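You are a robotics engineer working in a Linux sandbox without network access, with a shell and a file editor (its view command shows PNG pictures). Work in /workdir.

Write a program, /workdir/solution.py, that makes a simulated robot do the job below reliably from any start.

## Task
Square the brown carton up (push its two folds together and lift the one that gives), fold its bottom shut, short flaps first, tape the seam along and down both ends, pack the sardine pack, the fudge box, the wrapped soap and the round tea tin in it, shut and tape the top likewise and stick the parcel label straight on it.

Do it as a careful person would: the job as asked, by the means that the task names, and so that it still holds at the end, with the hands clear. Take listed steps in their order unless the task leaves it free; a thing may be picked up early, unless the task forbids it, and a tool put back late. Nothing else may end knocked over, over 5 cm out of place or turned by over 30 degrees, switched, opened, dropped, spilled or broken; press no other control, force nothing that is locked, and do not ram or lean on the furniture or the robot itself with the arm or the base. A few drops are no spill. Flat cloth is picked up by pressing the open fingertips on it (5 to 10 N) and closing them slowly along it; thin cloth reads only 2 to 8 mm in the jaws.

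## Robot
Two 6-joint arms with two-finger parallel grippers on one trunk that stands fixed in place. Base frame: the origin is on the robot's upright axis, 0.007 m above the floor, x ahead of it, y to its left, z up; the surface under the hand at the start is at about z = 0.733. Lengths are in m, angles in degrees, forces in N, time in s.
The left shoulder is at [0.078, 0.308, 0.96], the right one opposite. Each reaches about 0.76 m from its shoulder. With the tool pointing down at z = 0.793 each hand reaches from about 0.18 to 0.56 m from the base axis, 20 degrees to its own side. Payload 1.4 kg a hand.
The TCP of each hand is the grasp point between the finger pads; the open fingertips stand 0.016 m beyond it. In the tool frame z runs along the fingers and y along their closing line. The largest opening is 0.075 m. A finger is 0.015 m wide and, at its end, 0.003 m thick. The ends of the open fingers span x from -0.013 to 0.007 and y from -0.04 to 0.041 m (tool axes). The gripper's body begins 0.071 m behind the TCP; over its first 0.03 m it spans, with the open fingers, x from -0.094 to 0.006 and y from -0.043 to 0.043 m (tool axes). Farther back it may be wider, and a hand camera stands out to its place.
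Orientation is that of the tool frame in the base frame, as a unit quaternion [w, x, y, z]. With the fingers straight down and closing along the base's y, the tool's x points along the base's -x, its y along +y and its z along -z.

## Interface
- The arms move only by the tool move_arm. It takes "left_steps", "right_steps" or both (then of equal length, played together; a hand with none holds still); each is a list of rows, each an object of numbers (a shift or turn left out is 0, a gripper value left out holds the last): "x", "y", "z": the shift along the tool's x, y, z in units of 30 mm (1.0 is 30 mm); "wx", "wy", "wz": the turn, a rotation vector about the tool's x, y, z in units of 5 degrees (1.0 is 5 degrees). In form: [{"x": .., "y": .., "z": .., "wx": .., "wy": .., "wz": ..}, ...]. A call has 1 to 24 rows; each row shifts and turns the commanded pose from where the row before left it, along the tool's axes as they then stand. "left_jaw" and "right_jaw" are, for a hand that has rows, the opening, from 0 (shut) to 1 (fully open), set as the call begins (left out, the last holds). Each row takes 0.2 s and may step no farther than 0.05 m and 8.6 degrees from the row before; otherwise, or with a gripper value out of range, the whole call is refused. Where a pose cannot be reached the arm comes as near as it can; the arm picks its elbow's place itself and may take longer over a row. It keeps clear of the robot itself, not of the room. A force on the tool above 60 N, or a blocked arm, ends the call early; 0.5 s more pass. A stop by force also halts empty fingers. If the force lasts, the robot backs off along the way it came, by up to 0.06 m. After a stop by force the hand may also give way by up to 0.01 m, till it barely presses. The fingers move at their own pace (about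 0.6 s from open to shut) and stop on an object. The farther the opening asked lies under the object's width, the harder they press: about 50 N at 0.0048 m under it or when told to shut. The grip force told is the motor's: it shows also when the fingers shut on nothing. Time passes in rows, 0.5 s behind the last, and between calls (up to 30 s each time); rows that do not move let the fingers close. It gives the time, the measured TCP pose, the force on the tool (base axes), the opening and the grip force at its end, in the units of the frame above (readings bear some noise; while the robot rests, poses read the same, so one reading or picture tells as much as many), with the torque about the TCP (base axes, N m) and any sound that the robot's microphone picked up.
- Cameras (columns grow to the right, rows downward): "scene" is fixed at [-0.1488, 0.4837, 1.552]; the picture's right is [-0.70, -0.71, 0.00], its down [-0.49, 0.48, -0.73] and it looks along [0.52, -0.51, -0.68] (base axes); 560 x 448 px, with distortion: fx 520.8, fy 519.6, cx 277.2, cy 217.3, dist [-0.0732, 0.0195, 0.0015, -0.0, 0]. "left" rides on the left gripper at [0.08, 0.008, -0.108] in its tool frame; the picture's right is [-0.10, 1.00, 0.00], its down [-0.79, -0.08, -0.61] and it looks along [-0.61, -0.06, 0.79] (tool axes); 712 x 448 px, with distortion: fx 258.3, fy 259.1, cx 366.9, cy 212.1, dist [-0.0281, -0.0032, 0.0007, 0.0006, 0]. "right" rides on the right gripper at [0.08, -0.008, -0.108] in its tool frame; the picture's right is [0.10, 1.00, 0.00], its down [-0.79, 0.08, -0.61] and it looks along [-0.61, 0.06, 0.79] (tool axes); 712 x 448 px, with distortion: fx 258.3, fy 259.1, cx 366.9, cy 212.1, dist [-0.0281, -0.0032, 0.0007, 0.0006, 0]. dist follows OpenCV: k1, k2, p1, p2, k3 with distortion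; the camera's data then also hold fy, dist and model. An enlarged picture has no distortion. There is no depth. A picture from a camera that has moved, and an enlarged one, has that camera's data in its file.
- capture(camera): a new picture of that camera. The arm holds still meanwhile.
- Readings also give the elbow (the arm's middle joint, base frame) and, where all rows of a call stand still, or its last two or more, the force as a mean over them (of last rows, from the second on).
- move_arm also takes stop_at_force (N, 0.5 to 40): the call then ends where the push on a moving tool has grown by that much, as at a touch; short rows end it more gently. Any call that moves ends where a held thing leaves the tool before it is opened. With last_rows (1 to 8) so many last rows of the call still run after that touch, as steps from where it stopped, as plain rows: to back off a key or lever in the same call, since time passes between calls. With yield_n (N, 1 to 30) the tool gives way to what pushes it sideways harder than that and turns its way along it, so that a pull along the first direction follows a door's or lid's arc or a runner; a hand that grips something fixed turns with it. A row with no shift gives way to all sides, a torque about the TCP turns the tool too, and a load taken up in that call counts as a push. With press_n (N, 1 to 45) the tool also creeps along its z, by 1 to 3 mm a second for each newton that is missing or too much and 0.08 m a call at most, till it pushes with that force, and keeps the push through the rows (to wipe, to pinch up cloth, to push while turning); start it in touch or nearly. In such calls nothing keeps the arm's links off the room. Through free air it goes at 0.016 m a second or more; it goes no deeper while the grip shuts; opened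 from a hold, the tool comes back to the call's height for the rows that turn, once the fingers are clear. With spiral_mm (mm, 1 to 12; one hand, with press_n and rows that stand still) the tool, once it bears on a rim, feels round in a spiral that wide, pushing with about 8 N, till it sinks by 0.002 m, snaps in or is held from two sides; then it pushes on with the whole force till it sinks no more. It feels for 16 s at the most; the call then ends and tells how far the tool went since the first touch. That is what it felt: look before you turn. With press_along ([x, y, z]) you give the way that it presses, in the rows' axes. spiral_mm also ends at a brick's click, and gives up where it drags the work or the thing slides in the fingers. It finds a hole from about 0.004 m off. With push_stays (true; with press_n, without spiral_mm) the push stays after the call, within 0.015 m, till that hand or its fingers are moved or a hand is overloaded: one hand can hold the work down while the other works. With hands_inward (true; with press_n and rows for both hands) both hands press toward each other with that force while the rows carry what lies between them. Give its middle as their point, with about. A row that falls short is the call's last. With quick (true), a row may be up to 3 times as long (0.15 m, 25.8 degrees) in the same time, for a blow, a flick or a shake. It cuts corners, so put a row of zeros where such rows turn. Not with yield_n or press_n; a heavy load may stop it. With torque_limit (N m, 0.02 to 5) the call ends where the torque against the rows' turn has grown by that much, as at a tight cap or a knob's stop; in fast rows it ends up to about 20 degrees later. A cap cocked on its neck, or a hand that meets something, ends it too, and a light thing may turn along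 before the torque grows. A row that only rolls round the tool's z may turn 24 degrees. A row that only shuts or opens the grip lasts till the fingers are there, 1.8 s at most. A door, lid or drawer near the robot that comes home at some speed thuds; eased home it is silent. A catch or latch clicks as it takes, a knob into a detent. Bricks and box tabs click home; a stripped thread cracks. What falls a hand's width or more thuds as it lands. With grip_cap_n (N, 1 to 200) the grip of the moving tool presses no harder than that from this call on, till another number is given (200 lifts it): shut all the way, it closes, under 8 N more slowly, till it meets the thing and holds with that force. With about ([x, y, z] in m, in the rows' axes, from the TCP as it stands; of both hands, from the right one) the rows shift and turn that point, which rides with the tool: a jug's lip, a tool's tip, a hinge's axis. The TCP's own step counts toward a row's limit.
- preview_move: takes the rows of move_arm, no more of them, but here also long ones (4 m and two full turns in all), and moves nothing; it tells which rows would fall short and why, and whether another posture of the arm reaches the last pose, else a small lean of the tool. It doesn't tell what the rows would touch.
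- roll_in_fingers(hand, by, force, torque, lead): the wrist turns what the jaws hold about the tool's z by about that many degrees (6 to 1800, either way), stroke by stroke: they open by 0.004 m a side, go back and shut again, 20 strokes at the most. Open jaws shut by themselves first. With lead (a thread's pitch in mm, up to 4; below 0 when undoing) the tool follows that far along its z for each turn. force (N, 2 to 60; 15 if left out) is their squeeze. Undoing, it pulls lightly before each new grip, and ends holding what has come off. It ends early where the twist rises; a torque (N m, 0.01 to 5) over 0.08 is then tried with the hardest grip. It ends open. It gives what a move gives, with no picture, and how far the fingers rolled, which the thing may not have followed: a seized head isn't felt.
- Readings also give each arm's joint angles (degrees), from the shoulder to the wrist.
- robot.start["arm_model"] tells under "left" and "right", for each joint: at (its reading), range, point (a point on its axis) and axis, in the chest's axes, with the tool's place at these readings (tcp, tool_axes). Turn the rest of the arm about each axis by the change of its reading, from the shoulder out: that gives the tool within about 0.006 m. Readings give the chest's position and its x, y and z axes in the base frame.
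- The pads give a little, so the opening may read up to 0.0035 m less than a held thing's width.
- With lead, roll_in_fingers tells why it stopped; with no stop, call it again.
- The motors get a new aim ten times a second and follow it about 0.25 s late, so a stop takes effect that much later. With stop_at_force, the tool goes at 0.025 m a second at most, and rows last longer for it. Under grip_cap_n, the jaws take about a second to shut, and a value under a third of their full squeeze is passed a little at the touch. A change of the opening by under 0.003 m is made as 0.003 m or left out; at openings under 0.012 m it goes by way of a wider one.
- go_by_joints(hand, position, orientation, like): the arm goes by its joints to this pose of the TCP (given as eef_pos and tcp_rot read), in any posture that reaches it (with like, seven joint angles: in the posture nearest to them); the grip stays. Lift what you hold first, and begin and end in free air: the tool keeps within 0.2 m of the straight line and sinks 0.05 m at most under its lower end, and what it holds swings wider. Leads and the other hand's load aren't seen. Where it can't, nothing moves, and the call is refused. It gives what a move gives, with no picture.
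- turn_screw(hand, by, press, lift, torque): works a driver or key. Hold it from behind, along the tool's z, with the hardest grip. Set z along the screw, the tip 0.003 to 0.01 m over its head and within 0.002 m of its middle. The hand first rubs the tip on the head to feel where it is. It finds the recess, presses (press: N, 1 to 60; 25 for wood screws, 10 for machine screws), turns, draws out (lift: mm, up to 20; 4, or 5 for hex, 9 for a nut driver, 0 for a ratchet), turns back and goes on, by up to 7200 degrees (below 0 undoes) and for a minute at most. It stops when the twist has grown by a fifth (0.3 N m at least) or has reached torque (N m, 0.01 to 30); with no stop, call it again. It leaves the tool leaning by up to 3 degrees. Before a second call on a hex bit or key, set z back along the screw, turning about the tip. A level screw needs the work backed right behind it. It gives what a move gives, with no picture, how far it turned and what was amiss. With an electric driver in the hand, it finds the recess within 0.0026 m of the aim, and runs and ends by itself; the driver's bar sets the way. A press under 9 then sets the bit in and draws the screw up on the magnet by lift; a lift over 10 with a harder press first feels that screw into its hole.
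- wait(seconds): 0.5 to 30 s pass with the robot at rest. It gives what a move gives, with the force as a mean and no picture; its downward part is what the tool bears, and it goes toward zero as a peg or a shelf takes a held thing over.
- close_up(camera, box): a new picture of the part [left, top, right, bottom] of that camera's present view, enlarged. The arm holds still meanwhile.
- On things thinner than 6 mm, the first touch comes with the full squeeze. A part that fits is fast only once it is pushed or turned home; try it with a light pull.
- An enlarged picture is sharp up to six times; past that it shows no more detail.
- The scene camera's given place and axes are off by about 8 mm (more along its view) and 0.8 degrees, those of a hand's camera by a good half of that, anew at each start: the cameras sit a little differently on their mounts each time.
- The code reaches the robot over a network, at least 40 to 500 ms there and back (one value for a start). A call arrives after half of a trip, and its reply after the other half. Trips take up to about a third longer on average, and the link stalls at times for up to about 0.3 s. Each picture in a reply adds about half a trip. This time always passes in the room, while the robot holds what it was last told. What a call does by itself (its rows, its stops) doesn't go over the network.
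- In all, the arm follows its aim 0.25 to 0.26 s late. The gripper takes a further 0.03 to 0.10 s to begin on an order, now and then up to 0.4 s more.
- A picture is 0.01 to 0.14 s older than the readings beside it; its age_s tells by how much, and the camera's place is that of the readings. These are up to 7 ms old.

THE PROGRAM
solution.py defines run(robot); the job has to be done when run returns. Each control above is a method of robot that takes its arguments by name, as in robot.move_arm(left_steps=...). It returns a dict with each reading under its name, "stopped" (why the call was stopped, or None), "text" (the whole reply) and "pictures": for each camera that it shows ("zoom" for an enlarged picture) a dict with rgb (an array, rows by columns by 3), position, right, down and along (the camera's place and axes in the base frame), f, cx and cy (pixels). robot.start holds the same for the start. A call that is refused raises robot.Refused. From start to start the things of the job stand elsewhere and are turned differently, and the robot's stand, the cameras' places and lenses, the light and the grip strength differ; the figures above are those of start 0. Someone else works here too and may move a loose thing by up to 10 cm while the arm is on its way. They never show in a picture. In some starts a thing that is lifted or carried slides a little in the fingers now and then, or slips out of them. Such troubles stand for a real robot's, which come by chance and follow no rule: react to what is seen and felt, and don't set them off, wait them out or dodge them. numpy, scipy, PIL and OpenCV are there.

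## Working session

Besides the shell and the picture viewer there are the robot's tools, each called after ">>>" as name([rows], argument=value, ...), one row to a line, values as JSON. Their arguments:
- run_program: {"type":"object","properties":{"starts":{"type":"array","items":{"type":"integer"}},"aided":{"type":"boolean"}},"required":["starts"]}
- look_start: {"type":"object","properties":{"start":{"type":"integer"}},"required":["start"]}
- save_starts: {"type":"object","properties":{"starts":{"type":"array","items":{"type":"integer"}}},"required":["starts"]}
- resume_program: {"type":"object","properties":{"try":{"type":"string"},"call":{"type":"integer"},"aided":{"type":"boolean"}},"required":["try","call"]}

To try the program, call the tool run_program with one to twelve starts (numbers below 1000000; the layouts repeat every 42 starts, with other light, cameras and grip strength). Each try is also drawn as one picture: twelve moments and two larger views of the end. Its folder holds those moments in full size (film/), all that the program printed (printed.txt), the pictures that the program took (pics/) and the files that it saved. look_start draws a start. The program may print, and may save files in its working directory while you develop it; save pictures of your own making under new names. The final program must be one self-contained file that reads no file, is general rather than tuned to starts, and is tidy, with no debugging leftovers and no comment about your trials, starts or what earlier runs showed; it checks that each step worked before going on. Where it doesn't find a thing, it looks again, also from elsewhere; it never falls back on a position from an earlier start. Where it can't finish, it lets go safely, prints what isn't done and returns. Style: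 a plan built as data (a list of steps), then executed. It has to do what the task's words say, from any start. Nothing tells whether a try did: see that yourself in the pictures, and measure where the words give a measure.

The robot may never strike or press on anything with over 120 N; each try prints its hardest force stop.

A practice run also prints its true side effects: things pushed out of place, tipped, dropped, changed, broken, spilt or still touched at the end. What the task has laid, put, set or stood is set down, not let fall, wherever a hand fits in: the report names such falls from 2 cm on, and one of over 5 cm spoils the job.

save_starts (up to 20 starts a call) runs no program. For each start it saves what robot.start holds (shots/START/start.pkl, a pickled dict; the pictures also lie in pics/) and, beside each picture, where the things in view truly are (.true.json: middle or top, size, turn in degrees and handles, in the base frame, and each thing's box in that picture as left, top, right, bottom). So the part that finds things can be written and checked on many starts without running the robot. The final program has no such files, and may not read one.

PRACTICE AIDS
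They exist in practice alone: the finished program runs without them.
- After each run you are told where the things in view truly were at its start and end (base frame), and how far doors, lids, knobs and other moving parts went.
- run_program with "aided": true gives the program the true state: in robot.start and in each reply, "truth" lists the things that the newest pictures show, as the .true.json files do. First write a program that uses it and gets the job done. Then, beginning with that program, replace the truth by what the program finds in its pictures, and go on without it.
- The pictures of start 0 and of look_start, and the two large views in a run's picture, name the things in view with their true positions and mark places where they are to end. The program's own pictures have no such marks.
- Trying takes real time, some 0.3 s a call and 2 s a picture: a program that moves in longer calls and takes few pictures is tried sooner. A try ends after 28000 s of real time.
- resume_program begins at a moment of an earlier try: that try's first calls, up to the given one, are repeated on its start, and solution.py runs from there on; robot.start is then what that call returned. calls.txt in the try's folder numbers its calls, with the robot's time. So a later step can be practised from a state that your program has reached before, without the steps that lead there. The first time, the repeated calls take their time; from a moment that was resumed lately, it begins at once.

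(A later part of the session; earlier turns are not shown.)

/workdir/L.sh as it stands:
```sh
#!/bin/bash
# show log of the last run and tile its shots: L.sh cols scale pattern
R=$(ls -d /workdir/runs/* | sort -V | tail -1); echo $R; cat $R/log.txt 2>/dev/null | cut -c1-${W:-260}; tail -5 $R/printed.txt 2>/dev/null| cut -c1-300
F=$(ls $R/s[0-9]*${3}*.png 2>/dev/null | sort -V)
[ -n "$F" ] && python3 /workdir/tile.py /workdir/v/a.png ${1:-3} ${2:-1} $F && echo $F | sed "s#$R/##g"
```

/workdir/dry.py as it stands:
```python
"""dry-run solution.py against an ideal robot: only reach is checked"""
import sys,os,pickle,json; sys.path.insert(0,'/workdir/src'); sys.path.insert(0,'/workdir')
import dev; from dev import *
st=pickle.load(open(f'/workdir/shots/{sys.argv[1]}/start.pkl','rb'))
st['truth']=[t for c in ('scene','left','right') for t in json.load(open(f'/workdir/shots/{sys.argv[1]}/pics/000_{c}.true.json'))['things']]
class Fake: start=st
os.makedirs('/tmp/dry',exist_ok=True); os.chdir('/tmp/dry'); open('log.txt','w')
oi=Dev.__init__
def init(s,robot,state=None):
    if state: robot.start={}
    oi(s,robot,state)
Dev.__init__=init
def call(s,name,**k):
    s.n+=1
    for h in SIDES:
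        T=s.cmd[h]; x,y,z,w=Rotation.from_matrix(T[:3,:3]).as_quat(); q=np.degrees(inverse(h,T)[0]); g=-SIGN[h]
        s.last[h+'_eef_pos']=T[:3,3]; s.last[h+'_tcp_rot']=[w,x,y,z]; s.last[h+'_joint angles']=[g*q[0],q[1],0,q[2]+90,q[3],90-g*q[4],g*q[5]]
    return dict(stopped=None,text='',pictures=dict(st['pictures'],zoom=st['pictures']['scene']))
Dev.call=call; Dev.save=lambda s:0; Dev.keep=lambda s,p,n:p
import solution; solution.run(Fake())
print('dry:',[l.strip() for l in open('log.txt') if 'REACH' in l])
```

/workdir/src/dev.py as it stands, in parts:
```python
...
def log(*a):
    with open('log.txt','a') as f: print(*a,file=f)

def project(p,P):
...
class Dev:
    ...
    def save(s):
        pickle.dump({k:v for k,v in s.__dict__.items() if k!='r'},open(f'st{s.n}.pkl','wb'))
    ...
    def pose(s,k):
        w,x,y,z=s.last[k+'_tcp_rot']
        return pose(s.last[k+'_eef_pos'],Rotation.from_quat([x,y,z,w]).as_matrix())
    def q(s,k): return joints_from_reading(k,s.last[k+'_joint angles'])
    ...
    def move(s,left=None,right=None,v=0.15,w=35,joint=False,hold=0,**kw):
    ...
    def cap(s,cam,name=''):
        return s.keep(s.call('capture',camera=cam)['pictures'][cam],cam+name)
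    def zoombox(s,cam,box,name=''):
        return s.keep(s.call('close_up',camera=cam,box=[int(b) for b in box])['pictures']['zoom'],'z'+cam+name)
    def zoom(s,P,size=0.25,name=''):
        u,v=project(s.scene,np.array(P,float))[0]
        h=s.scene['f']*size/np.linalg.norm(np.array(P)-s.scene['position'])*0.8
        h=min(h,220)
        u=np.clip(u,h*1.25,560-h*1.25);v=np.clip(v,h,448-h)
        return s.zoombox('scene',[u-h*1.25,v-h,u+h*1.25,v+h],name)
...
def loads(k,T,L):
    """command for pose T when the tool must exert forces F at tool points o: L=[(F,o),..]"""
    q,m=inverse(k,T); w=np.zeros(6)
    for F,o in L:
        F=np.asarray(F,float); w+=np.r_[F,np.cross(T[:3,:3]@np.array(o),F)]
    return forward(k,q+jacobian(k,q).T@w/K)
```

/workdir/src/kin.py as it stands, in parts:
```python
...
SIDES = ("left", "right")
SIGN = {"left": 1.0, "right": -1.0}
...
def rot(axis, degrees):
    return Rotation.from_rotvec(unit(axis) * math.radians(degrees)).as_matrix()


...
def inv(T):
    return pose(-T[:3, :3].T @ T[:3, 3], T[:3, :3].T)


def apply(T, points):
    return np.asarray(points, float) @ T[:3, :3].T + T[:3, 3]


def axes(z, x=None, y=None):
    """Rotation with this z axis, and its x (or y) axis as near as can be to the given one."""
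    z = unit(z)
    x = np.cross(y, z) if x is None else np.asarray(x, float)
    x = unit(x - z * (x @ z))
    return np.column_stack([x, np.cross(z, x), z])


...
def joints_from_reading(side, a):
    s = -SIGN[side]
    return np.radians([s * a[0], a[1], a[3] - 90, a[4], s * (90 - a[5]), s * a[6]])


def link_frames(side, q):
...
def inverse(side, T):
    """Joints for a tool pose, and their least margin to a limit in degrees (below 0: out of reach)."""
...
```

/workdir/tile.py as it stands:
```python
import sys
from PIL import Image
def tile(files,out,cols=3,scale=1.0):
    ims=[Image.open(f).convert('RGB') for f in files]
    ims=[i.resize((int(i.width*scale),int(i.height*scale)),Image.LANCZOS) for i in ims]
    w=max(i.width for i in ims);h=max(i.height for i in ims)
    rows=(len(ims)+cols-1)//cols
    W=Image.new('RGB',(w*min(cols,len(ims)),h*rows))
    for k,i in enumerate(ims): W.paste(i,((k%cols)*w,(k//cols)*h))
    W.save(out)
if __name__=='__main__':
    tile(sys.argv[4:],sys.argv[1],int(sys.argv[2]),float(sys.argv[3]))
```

>>> resume_program(try="014_start4", call=13, aided=true)

```text
start 4: the program crashed; ended at 56 s after 13 calls; force stops 0; side effects: gift gun is still touched; picture: runs/015_start4/film.png
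truly, at the start (base frame, m): brown carton middle [0.371, -0.158, 0.751], turned -95.0 degrees; sardine pack middle [0.264, 0.197, 0.763], turned -78.0 degrees; brown carton inside top [0.327, -0.154, 0.838], turned -95.0 degrees; fudge box middle [0.458, 0.225, 0.767], turned 163.0 degrees; wrapped soap middle [0.337, 0.0, 0.763], turned 1.0 degrees; round tea tin middle [0.233, 0.04, 0.77], turned -100.0 degrees; parcel label middle [0.519, 0.09, 0.825], turned -95.0 degrees; brown carton left bottom flap middle [0.285, -0.115, 0.758], turned to 0.0 degrees (shut 90.0, open 0.0); brown carton front bottom flap middle [0.278, -0.149, 0.751], turned to 0.0 degrees (shut 90.0, open 0.0); brown carton left wall middle [0.374, -0.123, 0.758], turned to 2.0 degrees (shut 90.0, open 0.0); brown carton back bottom flap middle [0.262, -0.318, 0.761], turned to 0.0 degrees (shut 90.0, open 0.0); brown carton left top flap middle [0.464, -0.131, 0.758], turned to 0.0 degrees (shut 90.0, open 0.0); brown carton front top flap middle [0.464, -0.166, 0.751], turned to 0.0 degrees (shut 90.0, open 0.0); brown carton back wall middle [0.355, -0.327, 0.761], turned to 178.0 degrees (shut 90.0, open 0.0); brown carton right bottom flap middle [0.263, -0.354, 0.754], turned to -0.0 degrees (shut 90.0, open 0.0); brown carton right wall middle [0.352, -0.362, 0.754], turned to 2.0 degrees (shut 90.0, open 0.0)
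truly, at the end (base frame, m): brown carton middle [0.371, -0.158, 0.751], turned -95.0 degrees; sardine pack middle [0.264, 0.197, 0.763], turned -78.0 degrees; brown carton inside top [0.327, -0.154, 0.838], turned -95.0 degrees; wrapped soap middle [0.337, 0.0, 0.763], turned 1.0 degrees; parcel label middle [0.519, 0.09, 0.825], turned -95.0 degrees; blue tape gun middle [0.435, -0.455, 0.875], turned 86.0 degrees; brown carton right top flap middle [0.442, -0.37, 0.754], turned to -0.0 degrees (shut 90.0, open 0.0); brown carton back top flap middle [0.449, -0.336, 0.761], turned to 0.4 degrees (shut 90.0, open 0.0); brown carton left bottom flap middle [0.285, -0.115, 0.758], turned to 0.0 degrees (shut 90.0, open 0.0); brown carton right wall middle [0.352, -0.362, 0.754], turned to 2.0 degrees (shut 90.0, open 0.0); brown carton left wall middle [0.374, -0.123, 0.758], turned to 2.0 degrees (shut 90.0, open 0.0); brown carton back wall middle [0.355, -0.327, 0.761], turned to 178.0 degrees (shut 90.0, open 0.0); brown carton front bottom flap middle [0.278, -0.149, 0.751], turned to -0.0 degrees (shut 90.0, open 0.0); brown carton left top flap middle [0.464, -0.131, 0.758], turned to 0.0 degrees (shut 90.0, open 0.0); brown carton right bottom flap middle [0.263, -0.354, 0.754], turned to 0.0 degrees (shut 90.0, open 0.0); brown carton back bottom flap middle [0.262, -0.318, 0.761], turned to 0.0 degrees (shut 90.0, open 0.0)
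truly, parts that move: brown carton left bottom flap turns from 90 (shut) to 0 (open) degrees: 0 at the start, 0 to 0 on the way, 0 at the end; brown carton front bottom flap turns from 90 (shut) to 0 (open) degrees: 0 at the start, 0 to 0 on the way, -0 at the end; brown carton left wall turns from 90 (shut) to 0 (open) degrees: 2 at the start, 2 to 2 on the way, 2 at the end; brown carton back bottom flap turns from 90 (shut) to 0 (open) degrees: 0 at the start, 0 to 0 on the way, 0 at the end; brown carton left top flap turns from 90 (shut) to 0 (open) degrees: 0 at the start, 0 to 0 on the way, 0 at the end; brown carton front top flap turns from 90 (shut) to 0 (open) degrees: 0 at the start, 0 to 0 on the way, -0 at the end; brown carton back wall turns from 90 (shut) to 0 (open) degrees: 178 at the start, 178 to 178 on the way, 178 at the end; brown carton right bottom flap turns from 90 (shut) to 0 (open) degrees: -0 at the start, -0 to -0 on the way, 0 at the end
Traceback (most recent call last):
  File "solution.py", line 16, in run
    go(0.06,0.02,36); go(0.06,0,36); go(0.06,0,36,(0,0,-8)); look(); go(0.09,0,36,(0,2,-8)); go(0.09,0.02,36); look()
                      ~~^^^^^^^^^^^
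  File "solution.py", line 11, in go
    def go(y,z,b,F=(0,0,0),v=0.06): d.move(right=at(y,z,b,F),v=v); gun((y,z,b,F))
                                    ~~~~~~^^^^^^^^^^^^^^^^^^^^^^^
  File "/workdir/src/dev.py", line 88, in move
    return s.rows(paths,**kw)
           ~~~~~~^^^^^^^^^^^^
  File "/workdir/src/dev.py", line 54, in rows
    if m<-3 and type(s.r).__name__!='Fake': raise SystemError('reach')
                                            ^^^^^^^^^^^^^^^^^^^^^^^^^^
SystemError: reach
```

```bash
cd /workdir && ./L.sh 3 0.8
```

```text
/workdir/runs/015_start4
14 (0, 0.02, -30, (0, 0, 0)) roller [-6.  3. 33.] dq [-0.6 -1.2  2.2  6.7  2.   2.6] [0.9, -1.7, 1.5] [0.371, -0.158, 0.751] 0.0
15 (0, 0, -30, (0, 0, 0)) roller [-7.  2. 13.] dq [-0.6 -1.   2.3  6.3  1.4  2.6] [0.6, -1.3, 1.5] [0.371, -0.158, 0.751] 0.0
16 (0, 0, -30, (0, 0, -18)) roller [-23.  -4.  -2.] dq [ -0.9  -4.4  -0.  -17.6   1.4  -7.6] [-4.6, 0.3, 13.9] [0.371, -0.158, 0.755] 0.4
17 (0.03, 0, -30, (0, 2, -18)) roller [-22.  21.  -1.] dq [ -1.8  -4.3   0.5 -15.9   0.5 -10.6] [-2.1, -4.7, 12.1] [0.371, -0.158, 0.755] 0.4
18 (0.03, 0.02, -30, (0, 0, 0)) roller [-17.  32.  20.] dq [-0.3  0.1  4.1  4.2  1.1  3.1] [0.1, 0.6, -11.0] [0.371, -0.158, 0.751] 0.4
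20 (0.03, 0.02, 10, (0, 0, 0)) roller [-13.  27.  31.] dq [-1.  -0.8  4.   4.   0.5 -0.6] [-5.4, 4.2, -2.1] [0.371, -0.158, 0.751] 0.4
21 (0.03, 0, 10, (0, 0, 0)) roller [-11.  31.  15.] dq [-1.1 -1.   2.5  6.2  1.3  0.4] [-2.0, 2.3, 1.2] [0.371, -0.158, 0.754] 0.4
22 (0.03, 0, 10, (0, 0, -8)) roller [-12.  29.  11.] dq [-1.2 -2.3  0.7 -3.3  1.4  3.1] [0.6, 1.2, 5.4] [0.371, -0.158, 0.755] 0.4
23 (0.06, 0, 10, (0, 2, -8)) roller [-8. 64. 12.] dq [-1.8 -1.3 -0.4 -5.2  2.1  0.7] [3.5, -4.4, -0.2] [0.371, -0.158, 0.755] 0.4
24 (0.06, 0.02, 10, (0, 0, 0)) roller [-15.  66.  24.] dq [-1.3  1.3  3.4  3.4  2.8  0.7] [-0.5, 0.5, -10.8] [0.371, -0.158, 0.751] 0.4
26 (0.06, 0.02, 36, (0, 0, 0)) roller [-11.  61.  27.] dq [-0.7  0.4  2.6  4.4  0.2 -2. ] [-3.7, 5.8, 0.9] [0.371, -0.158, 0.751] 0.4
  OUT OF REACH 26 right -3.5 [-39.  28.  57. -92.  34.  37.]
           ~~~~~~^^^^^^^^^^^^
  File "/workdir/src/dev.py", line 54, in rows
    if m<-3 and type(s.r).__name__!='Fake': raise SystemError('reach')
                                            ^^^^^^^^^^^^^^^^^^^^^^^^^^
SystemError: reach
s019_zscene.png s025_zscene.png
```

View /workdir/v/a.png

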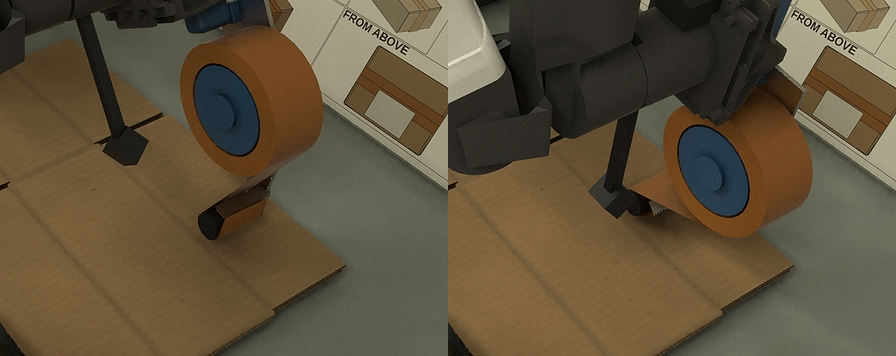

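```bash
cd /workdir && cat > solution.py <<'E'
import sys; sys.path.insert(0,'/workdir/src')
from dev import *
def run(robot):
    d=Dev(robot,'014_start4/st13.pkl'); zt=d.zt; GT=d.GT
    RO=inv(GT)[:3,3]; COM=apply(inv(GT),[-0.115,0.045,0])
    def gun(tag=''):
        G=d.pose('right')@inv(GT)
        log(d.n,tag,'roller',(apply(inv(A),G[:3,3])*1000).round(),'dq',np.degrees(d.q('right')-inverse('right',d.cmd['right'])[0]).round(1),d.last['right_contact_force'],d.T['brown carton']['centre'],d.T['back top flap']['now'])
    C=pose([0.37,-0.16,zt+0.012],rot(Z,-5)); A=C@pose([0.15,-0.20,0])
    def at(y,z,beta,F=(0,0,0)): return loads('right',A@pose([0,y,z+0.013],axes(-X,-Z)@rot(Z,-beta))@GT,[((0,0,4.0),COM),(A[:3,:3]@np.array(F),RO)])
    def go(y,z,b,F=(0,0,0),v=0.08): d.move(right=at(y,z,b,F),v=v); gun((y,z,b,F))
    def look(n=''): d.zoom(apply(A,[0,0.03,0.02]),0.2)
    go(0,0.02,-30); go(0,0,-30); go(0,0,-30,(0,0,-8)); go(0.04,0,-30,(0,2,-8)); go(0.04,0.02,-30); look()
    go(0.04,0.06,-30)
    A=C@pose([0.035,0.045,0],rot(Z,84))
    go(0,0.06,-30); go(0,0.0,-30); go(0,0,-30,(0,0,-8));look(); go(0.04,0,-30,(0,2,-8)); go(0.04,0.02,-30); look()
    go(0,0.02,36); go(0,0,36); go(0,0,36,(0,0,-8)); look(); go(0.04,0,36,(0,2,-8)); go(0.04,0.02,36); look()
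    go(0.04,0.02,-30); look()
E
python3 dry.py 4
```

```text
dry: []
```

>>> resume_program(try="014_start4", call=13, aided=true)

```text
start 4: the program ran to its end; ended at 68 s after 23 calls; force stops 0; side effects: gift gun is still touched; picture: runs/016_start4/film.png
truly, at the start (base frame, m): brown carton middle [0.371, -0.158, 0.751], turned -95.0 degrees; sardine pack middle [0.264, 0.197, 0.763], turned -78.0 degrees; brown carton inside top [0.327, -0.154, 0.838], turned -95.0 degrees; fudge box middle [0.458, 0.225, 0.767], turned 163.0 degrees; wrapped soap middle [0.337, 0.0, 0.763], turned 1.0 degrees; round tea tin middle [0.233, 0.04, 0.77], turned -100.0 degrees; parcel label middle [0.519, 0.09, 0.825], turned -95.0 degrees; brown carton left bottom flap middle [0.285, -0.115, 0.758], turned to 0.0 degrees (shut 90.0, open 0.0); brown carton front bottom flap middle [0.278, -0.149, 0.751], turned to 0.0 degrees (shut 90.0, open 0.0); brown carton left wall middle [0.374, -0.123, 0.758], turned to 2.0 degrees (shut 90.0, open 0.0); brown carton back bottom flap middle [0.262, -0.318, 0.761], turned to 0.0 degrees (shut 90.0, open 0.0); brown carton left top flap middle [0.464, -0.131, 0.758], turned to 0.0 degrees (shut 90.0, open 0.0); brown carton front top flap middle [0.464, -0.166, 0.751], turned to 0.0 degrees (shut 90.0, open 0.0); brown carton back wall middle [0.355, -0.327, 0.761], turned to 178.0 degrees (shut 90.0, open 0.0); brown carton right bottom flap middle [0.263, -0.354, 0.754], turned to -0.0 degrees (shut 90.0, open 0.0); brown carton right wall middle [0.352, -0.362, 0.754], turned to 2.0 degrees (shut 90.0, open 0.0)
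truly, at the end (base frame, m): brown carton middle [0.371, -0.158, 0.751], turned -95.0 degrees; sardine pack middle [0.264, 0.197, 0.763], turned -78.0 degrees; brown carton inside top [0.327, -0.154, 0.838], turned -95.0 degrees; wrapped soap middle [0.337, 0.0, 0.763], turned 1.0 degrees; round tea tin middle [0.233, 0.04, 0.77], turned -100.0 degrees; parcel label middle [0.519, 0.09, 0.825], turned -95.0 degrees; blue tape gun middle [0.336, -0.112, 0.944], turned -12.0 degrees; brown carton left bottom flap middle [0.285, -0.115, 0.758], turned to 0.0 degrees (shut 90.0, open 0.0); brown carton left wall middle [0.374, -0.123, 0.758], turned to 2.0 degrees (shut 90.0, open 0.0); brown carton front bottom flap middle [0.278, -0.149, 0.751], turned to 0.0 degrees (shut 90.0, open 0.0); brown carton left top flap middle [0.464, -0.131, 0.758], turned to 0.3 degrees (shut 90.0, open 0.0); brown carton front top flap middle [0.464, -0.166, 0.751], turned to -0.0 degrees (shut 90.0, open 0.0); label feeder middle [0.545, 0.087, 0.787], turned -95.0 degrees; brown carton back bottom flap middle [0.262, -0.318, 0.761], turned to 0.0 degrees (shut 90.0, open 0.0); brown carton back wall middle [0.355, -0.327, 0.761], turned to 178.0 degrees (shut 90.0, open 0.0); brown carton right bottom flap middle [0.263, -0.354, 0.754], turned to 0.0 degrees (shut 90.0, open 0.0)
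truly, parts that move: brown carton left bottom flap turns from 90 (shut) to 0 (open) degrees: 0 at the start, 0 to 0 on the way, 0 at the end; brown carton front bottom flap turns from 90 (shut) to 0 (open) degrees: 0 at the start, 0 to 0 on the way, 0 at the end; brown carton left wall turns from 90 (shut) to 0 (open) degrees: 2 at the start, 2 to 2 on the way, 2 at the end; brown carton back bottom flap turns from 90 (shut) to 0 (open) degrees: 0 at the start, 0 to 0 on the way, 0 at the end; brown carton left top flap turns from 90 (shut) to 0 (open) degrees: 0 at the start, 0 to 0.3 on the way, 0.3 at the end; brown carton front top flap turns from 90 (shut) to 0 (open) degrees: 0 at the start, 0 to 0 on the way, -0 at the end; brown carton back wall turns from 90 (shut) to 0 (open) degrees: 178 at the start, 178 to 178 on the way, 178 at the end; brown carton right bottom flap turns from 90 (shut) to 0 (open) degrees: -0 at the start, -0 to -0 on the way, 0 at the end
```

```bash
cd /workdir && ./L.sh 3 0.8
```

```text
/workdir/runs/016_start4
14 (0, 0.02, -30, (0, 0, 0)) roller [-19.   0.  26.] dq [-0.5 -1.5  5.   4.9  1.7  2.6] [-6.5, -1.8, -1.2] [0.371, -0.158, 0.751] 0.0
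15 (0, 0, -30, (0, 0, 0)) roller [-14.   1.  12.] dq [-0.5 -1.8  3.8  6.2  1.8  2.6] [-3.4, -1.8, 0.8] [0.371, -0.158, 0.751] 0.4
16 (0, 0, -30, (0, 0, -8)) roller [-16.   1.   6.] dq [-0.6 -3.   1.9 -4.3  1.8 -1.5] [-2.3, -0.7, 6.2] [0.371, -0.158, 0.755] 0.4
17 (0.04, 0, -30, (0, 2, -8)) roller [-15.  45.   7.] dq [-0.7 -3.2  3.2 -4.2  1.4 -3.9] [-4.1, -3.4, 4.4] [0.371, -0.158, 0.755] 0.4
18 (0.04, 0.02, -30, (0, 0, 0)) roller [-14.  43.  19.] dq [-0.1  1.1  4.6  2.3  1.7  2.8] [-0.2, -0.2, -11.1] [0.371, -0.158, 0.751] 0.4
20 (0.04, 0.06, -30, (0, 0, 0)) roller [-8. 44. 66.] dq [-0.1  0.   4.8  1.7  1.4  2.8] [-0.1, -1.4, -9.8] [0.371, -0.158, 0.751] 0.4
21 (0, 0.06, -30, (0, 0, 0)) roller [-10.  18.  64.] dq [-0.4 -2.4  5.   5.  -0.2  2.3] [-5.2, -1.9, -5.3] [0.371, -0.158, 0.751] 0.4
22 (0, 0.0, -30, (0, 0, 0)) roller [-5. 12. 14.] dq [-0.3 -1.7  3.2  5.2  0.1  2.2] [0.6, -1.3, 1.6] [0.371, -0.158, 0.751] 0.4
23 (0, 0, -30, (0, 0, -8)) roller [-8. 17.  7.] dq [-0.3 -3.   1.7 -4.6  0.3 -2.2] [-0.9, -1.0, 3.5] [0.371, -0.158, 0.751] 0.4
25 (0.04, 0, -30, (0, 2, -8)) roller [-3. 59.  6.] dq [-0.8 -1.8  0.5 -8.   1.4 -5.3] [5.1, 0.2, -1.1] [0.371, -0.158, 0.751] 0.4
26 (0.04, 0.02, -30, (0, 0, 0)) roller [-7. 63. 18.] dq [-0.5  0.9  4.2  3.   2.1  2.6] [-0.4, 1.1, -10.3] [0.371, -0.158, 0.751] 0.4
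28 (0, 0.02, 36, (0, 0, 0)) roller [-2.  6. 36.] dq [ 0.2 -2.4  5.  -0.3  0.2 -3.6] [-10.0, 0.8, -0.7] [0.371, -0.158, 0.751] 0.4
29 (0, 0, 36, (0, 0, 0)) roller [-4. 17. 20.] dq [ 0.2 -1.9  4.8  2.1  0.5 -2.5] [-7.4, 0.5, -0.8] [0.371, -0.158, 0.751] 0.4
30 (0, 0, 36, (0, 0, -8)) roller [-3. 12. 16.] dq [ 0.2 -3.5  4.1  2.7  0.5  4.8] [-5.8, 0.4, 7.0] [0.371, -0.158, 0.751] 0.4
32 (0.04, 0, 36, (0, 2, -8)) roller [-9. 70. 15.] dq [-0.5 -0.7  2.   3.5 -0.3  5.7] [7.2, -0.2, 0.7] [0.371, -0.158, 0.751] 0.4
33 (0.04, 0.02, 36, (0, 0, 0)) roller [-6. 56. 25.] dq [-0.1  1.6  3.2 -0.9  1.3 -1. ] [4.5, -0.9, -7.9] [0.371, -0.158, 0.751] 0.4
35 (0.04, 0.02, -30, (0, 0, 0)) roller [ 1. 50. 38.] dq [-0.9 -1.1  2.2  3.4  2.8  3.7] [3.8, -1.1, -5.2] [0.371, -0.158, 0.751] 0.4
s019_zscene.png s024_zscene.png s027_zscene.png s031_zscene.png s034_zscene.png s036_zscene.png
```

View /workdir/v/a.png

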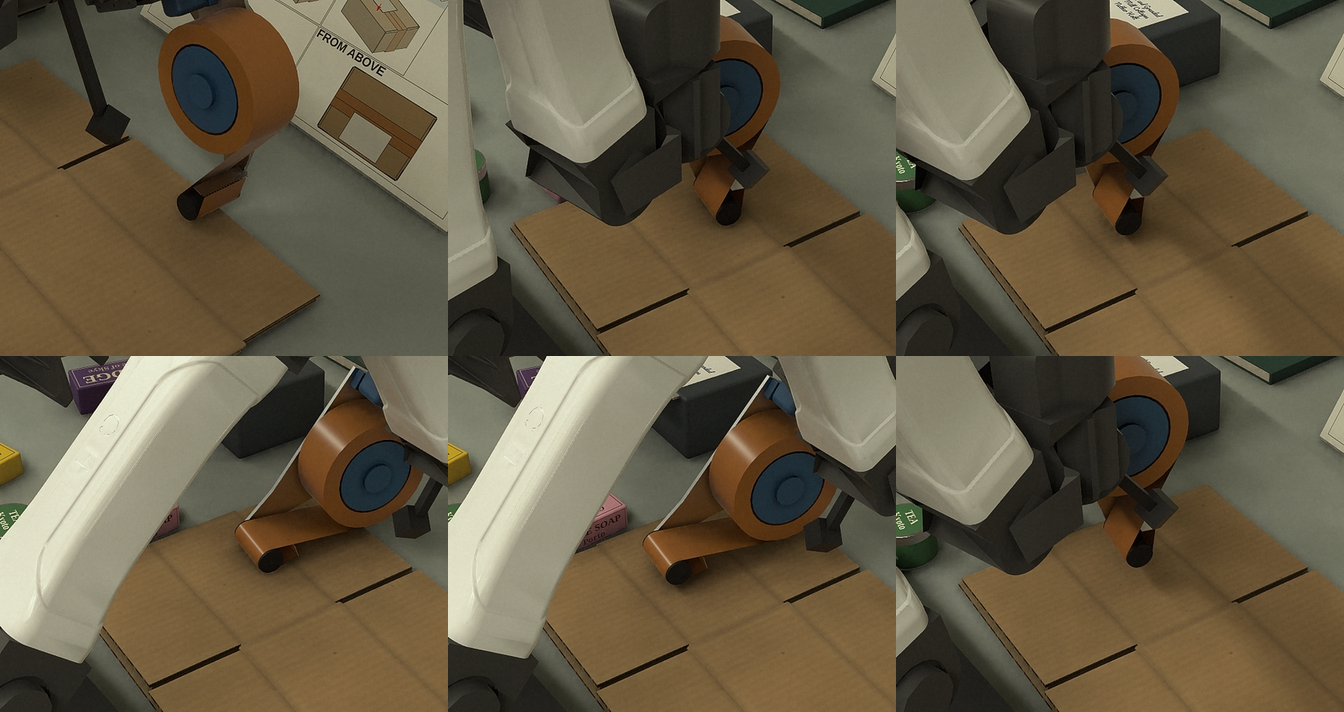

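```bash
cd /workdir
cat runs/009_start9/log.txt | cut -c1-200 | tail -32; ls runs/009_start9; cat runs/009_start9/solution.py 2>/dev/null
```

```text
  call 25 move_arm None ['stops so far: 2']
25 65 r tip [ 409. -270.  897.] dq [ 0.5 -0.8  1.  -0.7  1.9  0.7] felt [ 0.6  2.2 -0.5] F [-7.1, 4.0, -1.3] w 0.0
25  t 39.1 [0.43, -0.078, 0.755] -98.0 6 bbf=0 fbf=0? lbf=0 rbf=0 btf=0 ftf=0 ltf=0 rtf=0? bw=123 lw=56 rw=56
  call 26 move_arm None ['stops so far: 2']
26 55 r tip [ 406. -295.  882.] dq [ 0.5 -0.7  1.1 -0.5  2.   0.5] felt [ 0.6  2.3 -0.7] F [-8.5, 3.9, -1.9] w 0.0
26  t 40.3 [0.43, -0.079, 0.747] -98.0 2 bbf=0? fbf=0 lbf=0 rbf=0 btf=0 ftf=0 ltf=0 rtf=0? bw=126 lw=53 rw=53
  call 28 move_arm None ['stops so far: 2']
28 75 r tip [ 407. -238.  893.] dq [-0.4  1.6 -0.3  1.  -1.2 -1.1] felt [-1.  -1.6 -0.3] F [5.0, -4.6, -1.5] w 0.0
28  t 42.8 [0.428, -0.079, 0.743] -99.0 0 bbf=0? fbf=0 lbf=0 rbf=0 btf=0 ftf=0 ltf=0 rtf=0? bw=103 lw=76 rw=76
  call 29 move_arm None ['stops so far: 2']
29 90 r tip [ 416. -199.  899.] dq [-0.4  1.6 -1.3  1.7 -1.1 -1.4] felt [-1.  -1.9  0.5] F [8.5, -4.8, 0.4] w 0.0
29  t 44.2 [0.428, -0.079, 0.743] -99.0 1 bbf=0? fbf=0 lbf=0 rbf=0 btf=0 ftf=0 ltf=0 rtf=0? bw=88 lw=91 rw=91
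  call 30 move_arm None ['stops so far: 2']
30 105 r tip [ 422. -159.  896.] dq [-1.1  0.9 -1.   1.8  0.5 -1.5] felt [-0.8 -4.4  4. ] F [7.1, -5.5, 1.1] w 0.0
30  t 45.7 [0.427, -0.091, 0.744] -98.0 1 bbf=0? fbf=0 lbf=0 rbf=0 btf=0 ftf=0 ltf=0 rtf=0? bw=69 lw=110 rw=110
  call 31 move_arm None ['stops so far: 2']
31 120 r tip [ 423. -125.  887.] dq [-1.4 -1.1 -0.7  3.5 -0.  -1.5] felt [-2.  -6.3  5.7] F [1.7, -6.0, 3.2] w 0.0
31  t 47.1 [0.422, -0.117, 0.767] -98.0 2 bbf=0? fbf=0 lbf=0 rbf=0 btf=0 ftf=0 ltf=2 rtf=0? bw=45 lw=135 rw=135
  call 33 move_arm None ['stops so far: 2']
33 110 r tip [ 423. -148.  890.] dq [ 0.5  1.3  0.7 -0.8  0.1  1.1] felt [ 0.3  2.2 -2.7] F [1.4, 0.6, -3.5] w 0.0
33  t 49.0 [0.426, -0.104, 0.748] -97.0 3 bbf=0? fbf=0? lbf=0 rbf=0 btf=0 ftf=0 ltf=1 rtf=0 bw=58 lw=121 rw=121
  call 34 move_arm None ['stops so far: 2']
34 95 r tip [ 417. -190.  898.] dq [ 0.5  1.3  1.1 -1.   0.1  1.1] felt [ 0.2  2.4 -3.2] F [-1.1, 0.9, -4.1] w 0.0
34  t 50.4 [0.425, -0.104, 0.742] -97.0 0 bbf=0? fbf=0? lbf=0 rbf=0 btf=0 ftf=0 ltf=1 rtf=0 bw=75 lw=104 rw=104
  call 35 move_arm None ['stops so far: 2']
35 80 r tip [ 413. -229.  905.] dq [ 0.7  0.4  0.7 -0.7  1.5  1.2] felt [ 0.5  2.9 -1.6] F [-4.1, 2.1, -2.3] w 0.0
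35  t 51.9 [0.425, -0.104, 0.742] -97.0 0 bbf=0? fbf=0? lbf=0 rbf=0 btf=0 ftf=0 ltf=1 rtf=0 bw=89 lw=90 rw=90
  call 36 move_arm None ['stops so far: 2']
36 65 r tip [ 409. -268.  900.] dq [ 0.7 -1.3  1.2 -0.8  2.3  1. ] felt [ 0.8  3.  -0.6] F [-8.0, 3.3, -1.4] w 0.0
36  t 53.3 [0.425, -0.104, 0.742] -97.0 0 bbf=0 fbf=0? lbf=0 rbf=0 btf=0 ftf=0? ltf=1 rtf=0 bw=103 lw=76 rw=76
  call 38 wait None ['stops so far: 2']
38  t 64.2 [0.425, -0.104, 0.742] -97.0 0 bbf=0 fbf=0? lbf=0 rbf=0 btf=0 ftf=0 ltf=1 rtf=0? bw=103 lw=76 rw=76
calls.txt
film
film.png
log.txt
pics
printed.txt
s022_zscene.pkl
s022_zscene.png
s027_zscene.pkl
s027_zscene.png
s032_zscene.pkl
s032_zscene.png
s037_zscene.pkl
s037_zscene.png
solution.py
st10.pkl
st11.pkl
st12.pkl
st13.pkl
st14.pkl
st15.pkl
st16.pkl
st17.pkl
st18.pkl
st19.pkl
st20.pkl
st21.pkl
st22.pkl
st23.pkl
st24.pkl
st25.pkl
st26.pkl
st27.pkl
st28.pkl
st29.pkl
st30.pkl
st31.pkl
st32.pkl
st33.pkl
st34.pkl
st35.pkl
st36.pkl
st37.pkl
st38.pkl
import sys; sys.path.insert(0,'/workdir/src')
from dev import *
def run(robot):
    d=Dev(robot,'006_start9/st9.pkl'); C=d.C; ey=C[:3,1]
    def hand(k,y,z,tilt):
        return C@tip([0,y,z],rot(X,-SIGN[k]*tilt)@axes(-Z,-X))
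    L=hand('left',0.122,0.003,30); R=hand('right',-0.292,0.004,25)
    d.move(left=push('left',L,-6*ey-5*Z),right=push('right',R,4*ey-3*Z),v=0.07); sh(d,'left'); sh(d,'right')
    for f in (20,28,34,40,46):
        d.move(left=push('left',L,-0.6*f*ey-0.45*f*Z),right=push('right',hand('right',-0.290,0.008,25),f*ey+2*Z),v=0.07,hold=1); sh(d,'left',f); sh(d,'right'); d.angles()
        if d.T['left wall']['now']>6: break
    def arc(a,f,fl,r=0.168):
        t=math.radians(a)
        R=hand('right',-0.122-r*math.cos(t),-0.005+r*math.sin(t),25+min(a,90)*0.15)
        u=C[:3,:3]@unit([0,0.24+r*math.cos(t),-r*math.sin(t)])
        d.move(left=push('left',hand('left',0.122,0.003,30+max(0,a-80)*0.6),-fl*ey-(3+0.5*fl)*Z),right=push('right',R,f*u+2*Z),v=0.06); sh(d,'right',a); d.angles()
    for a,f,fl in ((12,24,14),(25,16,8),(40,11,5),(60,9,4),(75,8,3),(90,8,3)):
        if a>d.T['left wall']['now']: arc(a,f,fl)
    d.zoom(apply(C,[0,-0.0,0.05]),0.28)
    if d.T['left wall']['now']<60: return
    for a in (85,75,65,55): arc(a,0,2)
    d.zoom(apply(C,[0,-0.0,0.05]),0.28)
    for a in (75,90,105,120): arc(a,8,2)
    d.zoom(apply(C,[0,-0.0,0.05]),0.28)
    for a in (110,95,80,65): arc(a,0,2)
    d.zoom(apply(C,[0,-0.0,0.05]),0.28)
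    d.call('wait',seconds=10); d.angles(); d.save()
```

```bash
cd /workdir && python3 tile.py v/a.png 2 1 runs/009_start9/s032_zscene.png runs/009_start9/s037_zscene.png; python3 - <<'E'
import sys; sys.path.insert(0,'src')
from dev import *
s=pickle.load(open('runs/009_start9/st35.pkl','rb'))
print(s['C'],{k:(t.get('centre'),t.get('yaw')) for k,t in s['T'].items() if 'flap' not in k})
# reach for pinch poses: tool in the x-z plane, pitch p (deg below horizontal forward)
for side,y in (('left',0.0),('left',-0.1),('right',-0.24),('right',-0.34)):
  for z in (0.83,0.88,0.98,1.02):
    print(side,y,z,end=': ')
    for x in (0.22,0.28,0.34,0.40,0.46):
        ok=[p for p in range(0,170,5) if inverse(side,pose([x,y,z],axes([np.cos(np.radians(p)),0,-np.sin(np.radians(p))],y=Y)))[1]>3]
        print(x,(ok[0],ok[-1]) if ok else None,end='  ')
    print()
E
```

```text
[[ 0.9925  0.1219  0.      0.433 ]
 [-0.1219  0.9925  0.     -0.091 ]
 [ 0.      0.      1.      0.74  ]
 [ 0.      0.      0.      1.    ]] {'brown carton': ([0.425, -0.104, 0.742], -97.0), 'sardine pack': ([0.343, 0.222, 0.754], -174.0), 'inside': (None, -97.0), 'fudge box': ([0.32, 0.341, 0.76], 26.0), 'wrapped soap': ([0.438, 0.256, 0.755], -89.0), 'round tea tin': ([0.519, 0.308, 0.76], -158.0), 'parcel label': ([0.58, 0.167, 0.815], -56.0), 'left wall': ([0.44, 0.018, 0.829], None), 'back wall': ([0.425, -0.102, 0.916], None), 'right wall': ([0.41, -0.224, 0.829], None), 'label feeder': ([0.601, 0.181, 0.778], -56.0)}
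left 0.0 0.83: 0.22 (5, 135)  0.28 (5, 120)  0.34 (5, 110)  0.4 (5, 95)  0.46 (5, 85)  
left 0.0 0.88: 0.22 (5, 125)  0.28 (5, 115)  0.34 (5, 100)  0.4 (0, 90)  0.46 (0, 80)  
left 0.0 0.98: 0.22 (5, 95)  0.28 (0, 90)  0.34 (0, 85)  0.4 (0, 75)  0.46 (0, 65)  
left 0.0 1.02: 0.22 (5, 80)  0.28 (0, 80)  0.34 (0, 75)  0.4 (0, 65)  0.46 (0, 60)  
left -0.1 0.83: 0.22 (5, 115)  0.28 (0, 105)  0.34 (0, 90)  0.4 (0, 80)  0.46 (0, 65)  
left -0.1 0.88: 0.22 (5, 110)  0.28 (0, 95)  0.34 (0, 85)  0.4 (0, 70)  0.46 (0, 60)  
left -0.1 0.98: 0.22 (5, 75)  0.28 (0, 70)  0.34 (0, 65)  0.4 (0, 55)  0.46 (0, 50)  
left -0.1 1.02: 0.22 (5, 55)  0.28 (0, 60)  0.34 (0, 55)  0.4 (0, 50)  0.46 (0, 40)  
right -0.24 0.83: 0.22 (55, 150)  0.28 (45, 135)  0.34 (35, 125)  0.4 (20, 115)  0.46 (15, 100)  
right -0.24 0.88: 0.22 (35, 135)  0.28 (35, 125)  0.34 (30, 115)  0.4 (15, 105)  0.46 (10, 95)  
right -0.24 0.98: 0.22 (10, 100)  0.28 (10, 100)  0.34 (10, 95)  0.4 (0, 90)  0.46 (0, 85)  
right -0.24 1.02: 0.22 (10, 85)  0.28 (0, 90)  0.34 (0, 85)  0.4 (0, 80)  0.46 (0, 75)  
right -0.34 0.83: 0.22 (55, 150)  0.28 (45, 135)  0.34 (35, 125)  0.4 (20, 115)  0.46 (15, 105)  
right -0.34 0.88: 0.22 (35, 140)  0.28 (35, 125)  0.34 (30, 115)  0.4 (15, 105)  0.46 (10, 95)  
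right -0.34 0.98: 0.22 (10, 100)  0.28 (10, 100)  0.34 (10, 95)  0.4 (0, 90)  0.46 (0, 85)  
right -0.34 1.02: 0.22 (10, 85)  0.28 (5, 90)  0.34 (0, 85)  0.4 (0, 85)  0.46 (0, 75)  
```

View /workdir/v/a.png

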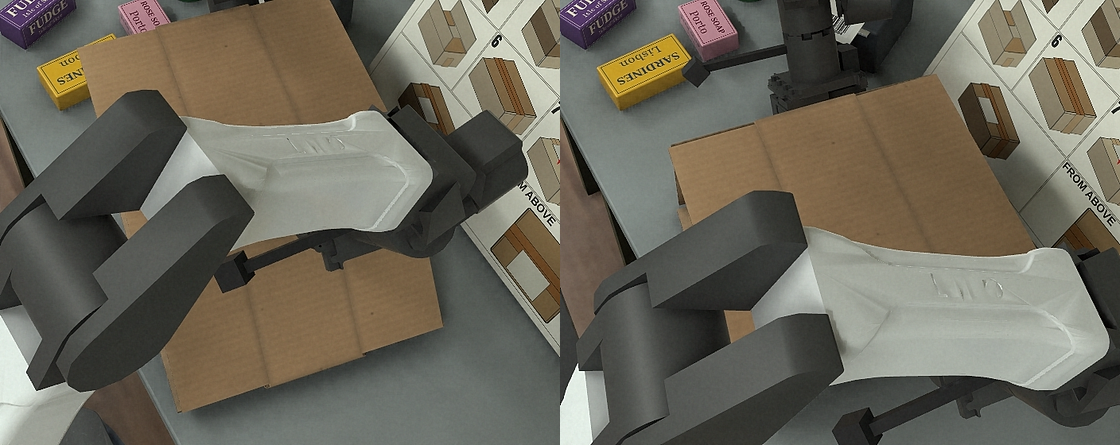

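```bash
cd /workdir && ls runs/00[2-5]*/s*.png | head -60; cat > src/body.py <<'E'
from kin import *


def hand_balls(opening):
    """Balls (x, y, z, radius) in the tool frame that cover a hand."""
    balls = []
    for s in (0.0, 0.2, 0.45, 0.7, 0.95):
        r = 0.0015 + 0.012 * s
        for x in np.linspace(0.005 - r, -0.010 - 0.078 * s + r, 2 + (s > 0.3)):
            balls += [(x, side * (opening / 2 + r), 0.0145 - 0.078 * s, r) for side in (1, -1)]
    balls += [(x, y, -0.085, 0.016) for x in (-0.008, -0.044, -0.080) for y in (-0.029, 0, 0.029)]
    balls += [(-0.044, 0, z, 0.032) for z in (-0.12, -0.15, -0.18)]
    return np.array(balls + [(0.01, 0, -0.112, 0.008), (0.04, 0, -0.112, 0.008), (0.085, 0, -0.114, 0.02)])
E
cat > ov.py <<'E'
import sys; sys.path.insert(0,'/workdir/src')
from dev import *; from body import *
import cv2
ims=[]
for f in sys.argv[1:]:
    s=pickle.load(open(f,'rb')); p=s['pic']; im=cv2.resize(p['rgb'],None,fx=1.4,fy=1.4)
    im=np.clip(255*(im/255.)**0.6,0,255).astype(np.uint8)
    for k in SIDES:
        F=link_frames(k,joints_from_reading(k,s['last'][k+'_joint angles'])); B=hand_balls(s['last'][k+'_grip_width'])
        P=np.r_[apply(F[-1],B[:,:3]),[f_[:3,3] for f_ in F[1:5]]]; R=np.r_[B[:,3],[0.045]*4]
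        for P_,r in zip(P,R):
            z=(P_-p['position'])@p['along']
            if z>0.12:
                u,v=project(p,P_)[0]*1.4
                if abs(u)+abs(v)<1e4: cv2.circle(im,(int(u),int(v)),int(1.4*p['f']*r/z),(0,255,0),1)
    ims.append(im)
Image.fromarray(np.hstack(ims)).save('/workdir/v/a.png')
E
python3 ov.py runs/015_start4/s025_zscene.pkl runs/013_start4/s016_left.pkl
```

```text
runs/004_start4/s004_right.png
runs/004_start4/s006_right.png
runs/004_start4/s008_right.png
runs/004_start4/s010_right.png
runs/004_start4/s012_right.png
runs/004_start4/s014_right.png
runs/004_start4/s016_right.png
runs/004_start4/s018_zscene.png
runs/004_start4/s020_zscene.png
runs/004_start4/s023_zscene.png
runs/004_start4/s025_zscene.png
runs/005_start9/s011_zscene.png
runs/005_start9/s013_zscene.png
runs/005_start9/s016_zscene.png
runs/005_start9/s019_zscene.png
runs/005_start9/s022_zscene.png
runs/005_start9/s024_zscene.pngTraceback (most recent call last):
  File "/workdir/ov.py", line 17, in <module>
    Image.fromarray(np.hstack(ims)).save('/workdir/v/a.png')
                    ~~~~~~~~~^^^^^
    return _nx.concatenate(arrs, 1, dtype=dtype, casting=casting)
           ~~~~~~~~~~~~~~~^^^^^^^^^^^^^^^^^^^^^^^^^^^^^^^^^^^^^^^
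ValueError: all the input array dimensions except for the concatenation axis must match exactly, but along dimension 0, the array at index 0 has size 623 and the array at index 1 has size 627
```

View /workdir/v/a.png

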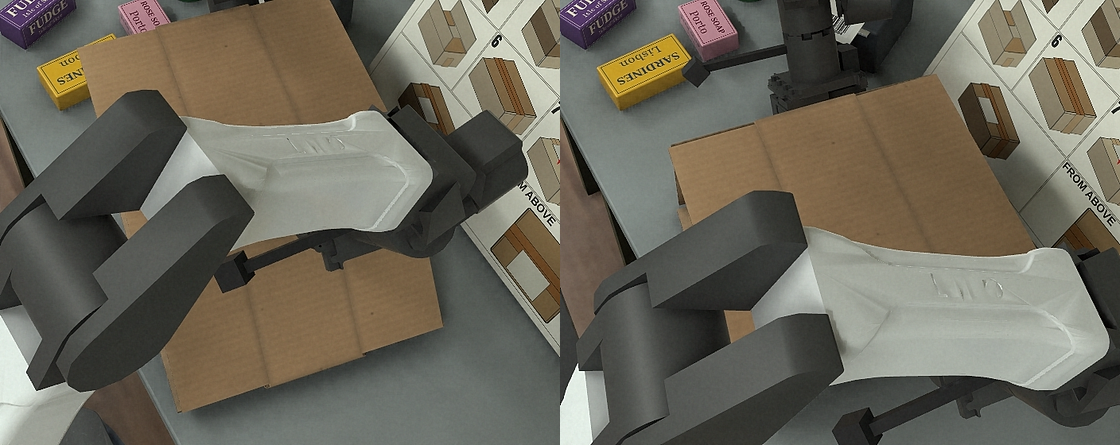

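```bash
cd /workdir && python3 - <<'E'
s=open('ov.py').read()
s=s.replace("    ims.append(im)\nImage.fromarray(np.hstack(ims)).save('/workdir/v/a.png')","    ims.append(f'/tmp/ov{len(ims)}.png'); Image.fromarray(im).save(ims[-1])\nos.system('python3 /workdir/tile.py /workdir/v/a.png 2 0.8 '+' '.join(ims))")
open('ov.py','w').write(s)
E
cat > solution.py <<'E'
import sys; sys.path.insert(0,'/workdir/src')
from dev import *
def cam_pose(k,eye,at,up=Z):
    s=SIGN[k]
    Rc=axes([-.61,-.06*s,.79],x=[-.1*s,1,0]); TC=pose([0.08,0.008*s,-0.108],Rc)
    best=None
    for r in range(0,360,10):
        T=pose(eye,axes(np.array(at)-eye,y=-up)@rot(Z,r))@inv(TC); m=inverse(k,T)[1]
        if best is None or m>best[0]: best=(m,T)
    return best[1]
def run(robot):
    d=Dev(robot)
    d.move(left=cam_pose('left',[0.36,0.12,1.05],[0.33,-0.2,1.05]),right=pose([0.44,-0.2,1.02],axes([1,0.25,0],-Z)),joint=True)
    d.zoombox('left',[170,60,560,305])
    d.move(right=pose([0.45,-0.24,1.06],axes([1,0.25,0],-Y)),joint=True)
    d.zoombox('left',[170,60,560,305])
    d.move(right=pose([0.3,-0.2,0.95],axes([0,0,-1],-X)),joint=True,right_jaw=0)
    d.zoombox('left',[170,40,560,285])
    d.move(left=cam_pose('left',[0.33,0.2,0.98],[0.2,-0.1,0.87]),joint=True)
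    d.cap('left')
E
python3 dry.py 4
```

```text
dry: []
```

>>> run_program(starts=[4])

```text
start 4: the program ran to its end; ended at 18 s after 8 calls; force stops 0; side effects: none; picture: runs/017_start4/film.png
truly, at the start (base frame, m): brown carton middle [0.371, -0.158, 0.751], turned -95.0 degrees; sardine pack middle [0.264, 0.197, 0.763], turned -78.0 degrees; brown carton inside top [0.327, -0.154, 0.838], turned -95.0 degrees; fudge box middle [0.458, 0.225, 0.767], turned 163.0 degrees; wrapped soap middle [0.337, 0.0, 0.763], turned 1.0 degrees; round tea tin middle [0.233, 0.04, 0.77], turned -100.0 degrees; parcel label middle [0.519, 0.09, 0.825], turned -95.0 degrees; brown carton left bottom flap middle [0.285, -0.115, 0.758], turned to 0.0 degrees (shut 90.0, open 0.0); brown carton front bottom flap middle [0.278, -0.149, 0.751], turned to 0.0 degrees (shut 90.0, open 0.0); brown carton left wall middle [0.374, -0.123, 0.758], turned to 2.0 degrees (shut 90.0, open 0.0); brown carton back bottom flap middle [0.262, -0.318, 0.761], turned to 0.0 degrees (shut 90.0, open 0.0); brown carton left top flap middle [0.464, -0.131, 0.758], turned to 0.0 degrees (shut 90.0, open 0.0); brown carton front top flap middle [0.464, -0.166, 0.751], turned to 0.0 degrees (shut 90.0, open 0.0); brown carton back wall middle [0.355, -0.327, 0.761], turned to 178.0 degrees (shut 90.0, open 0.0); brown carton right bottom flap middle [0.263, -0.354, 0.754], turned to -0.0 degrees (shut 90.0, open 0.0); brown carton right wall middle [0.352, -0.362, 0.754], turned to 2.0 degrees (shut 90.0, open 0.0)
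truly, at the end (base frame, m): brown carton middle [0.371, -0.158, 0.751], turned -95.0 degrees; sardine pack middle [0.264, 0.197, 0.763], turned -78.0 degrees; brown carton inside top [0.327, -0.154, 0.838], turned -95.0 degrees; fudge box middle [0.458, 0.225, 0.767], turned 163.0 degrees; wrapped soap middle [0.337, 0.0, 0.763], turned 1.0 degrees; round tea tin middle [0.233, 0.04, 0.77], turned -100.0 degrees; parcel label middle [0.519, 0.09, 0.825], turned -95.0 degrees; brown carton front bottom flap middle [0.278, -0.149, 0.751], turned to 0.0 degrees (shut 90.0, open 0.0); brown carton left bottom flap middle [0.285, -0.115, 0.758], turned to 0.0 degrees (shut 90.0, open 0.0); brown carton back bottom flap middle [0.262, -0.318, 0.761], turned to 0.0 degrees (shut 90.0, open 0.0); brown carton left wall middle [0.374, -0.123, 0.758], turned to 2.0 degrees (shut 90.0, open 0.0); brown carton back wall middle [0.355, -0.327, 0.761], turned to 178.0 degrees (shut 90.0, open 0.0); brown carton right bottom flap middle [0.263, -0.354, 0.754], turned to -0.0 degrees (shut 90.0, open 0.0); brown carton right wall middle [0.352, -0.362, 0.754], turned to 2.0 degrees (shut 90.0, open 0.0); brown carton front top flap middle [0.464, -0.166, 0.751], turned to 0.0 degrees (shut 90.0, open 0.0); brown carton left top flap middle [0.464, -0.131, 0.758], turned to 0.0 degrees (shut 90.0, open 0.0)
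truly, parts that move: brown carton left bottom flap turns from 90 (shut) to 0 (open) degrees: 0 at the start, 0 to 0 on the way, 0 at the end; brown carton front bottom flap turns from 90 (shut) to 0 (open) degrees: 0 at the start, 0 to 0 on the way, 0 at the end; brown carton left wall turns from 90 (shut) to 0 (open) degrees: 2 at the start, 2 to 2 on the way, 2 at the end; brown carton back bottom flap turns from 90 (shut) to 0 (open) degrees: 0 at the start, 0 to 0 on the way, 0 at the end; brown carton left top flap turns from 90 (shut) to 0 (open) degrees: 0 at the start, 0 to 0 on the way, 0 at the end; brown carton front top flap turns from 90 (shut) to 0 (open) degrees: 0 at the start, 0 to 0 on the way, 0 at the end; brown carton back wall turns from 90 (shut) to 0 (open) degrees: 178 at the start, 178 to 178 on the way, 178 at the end; brown carton right bottom flap turns from 90 (shut) to 0 (open) degrees: -0 at the start, -0 to -0 on the way, -0 at the end
```

```bash
cd /workdir && cat runs/017_start4/log.txt; python3 ov.py runs/017_start4/s0*.pkl
```

```text
cat: runs/017_start4/log.txt: No such file or directory
```

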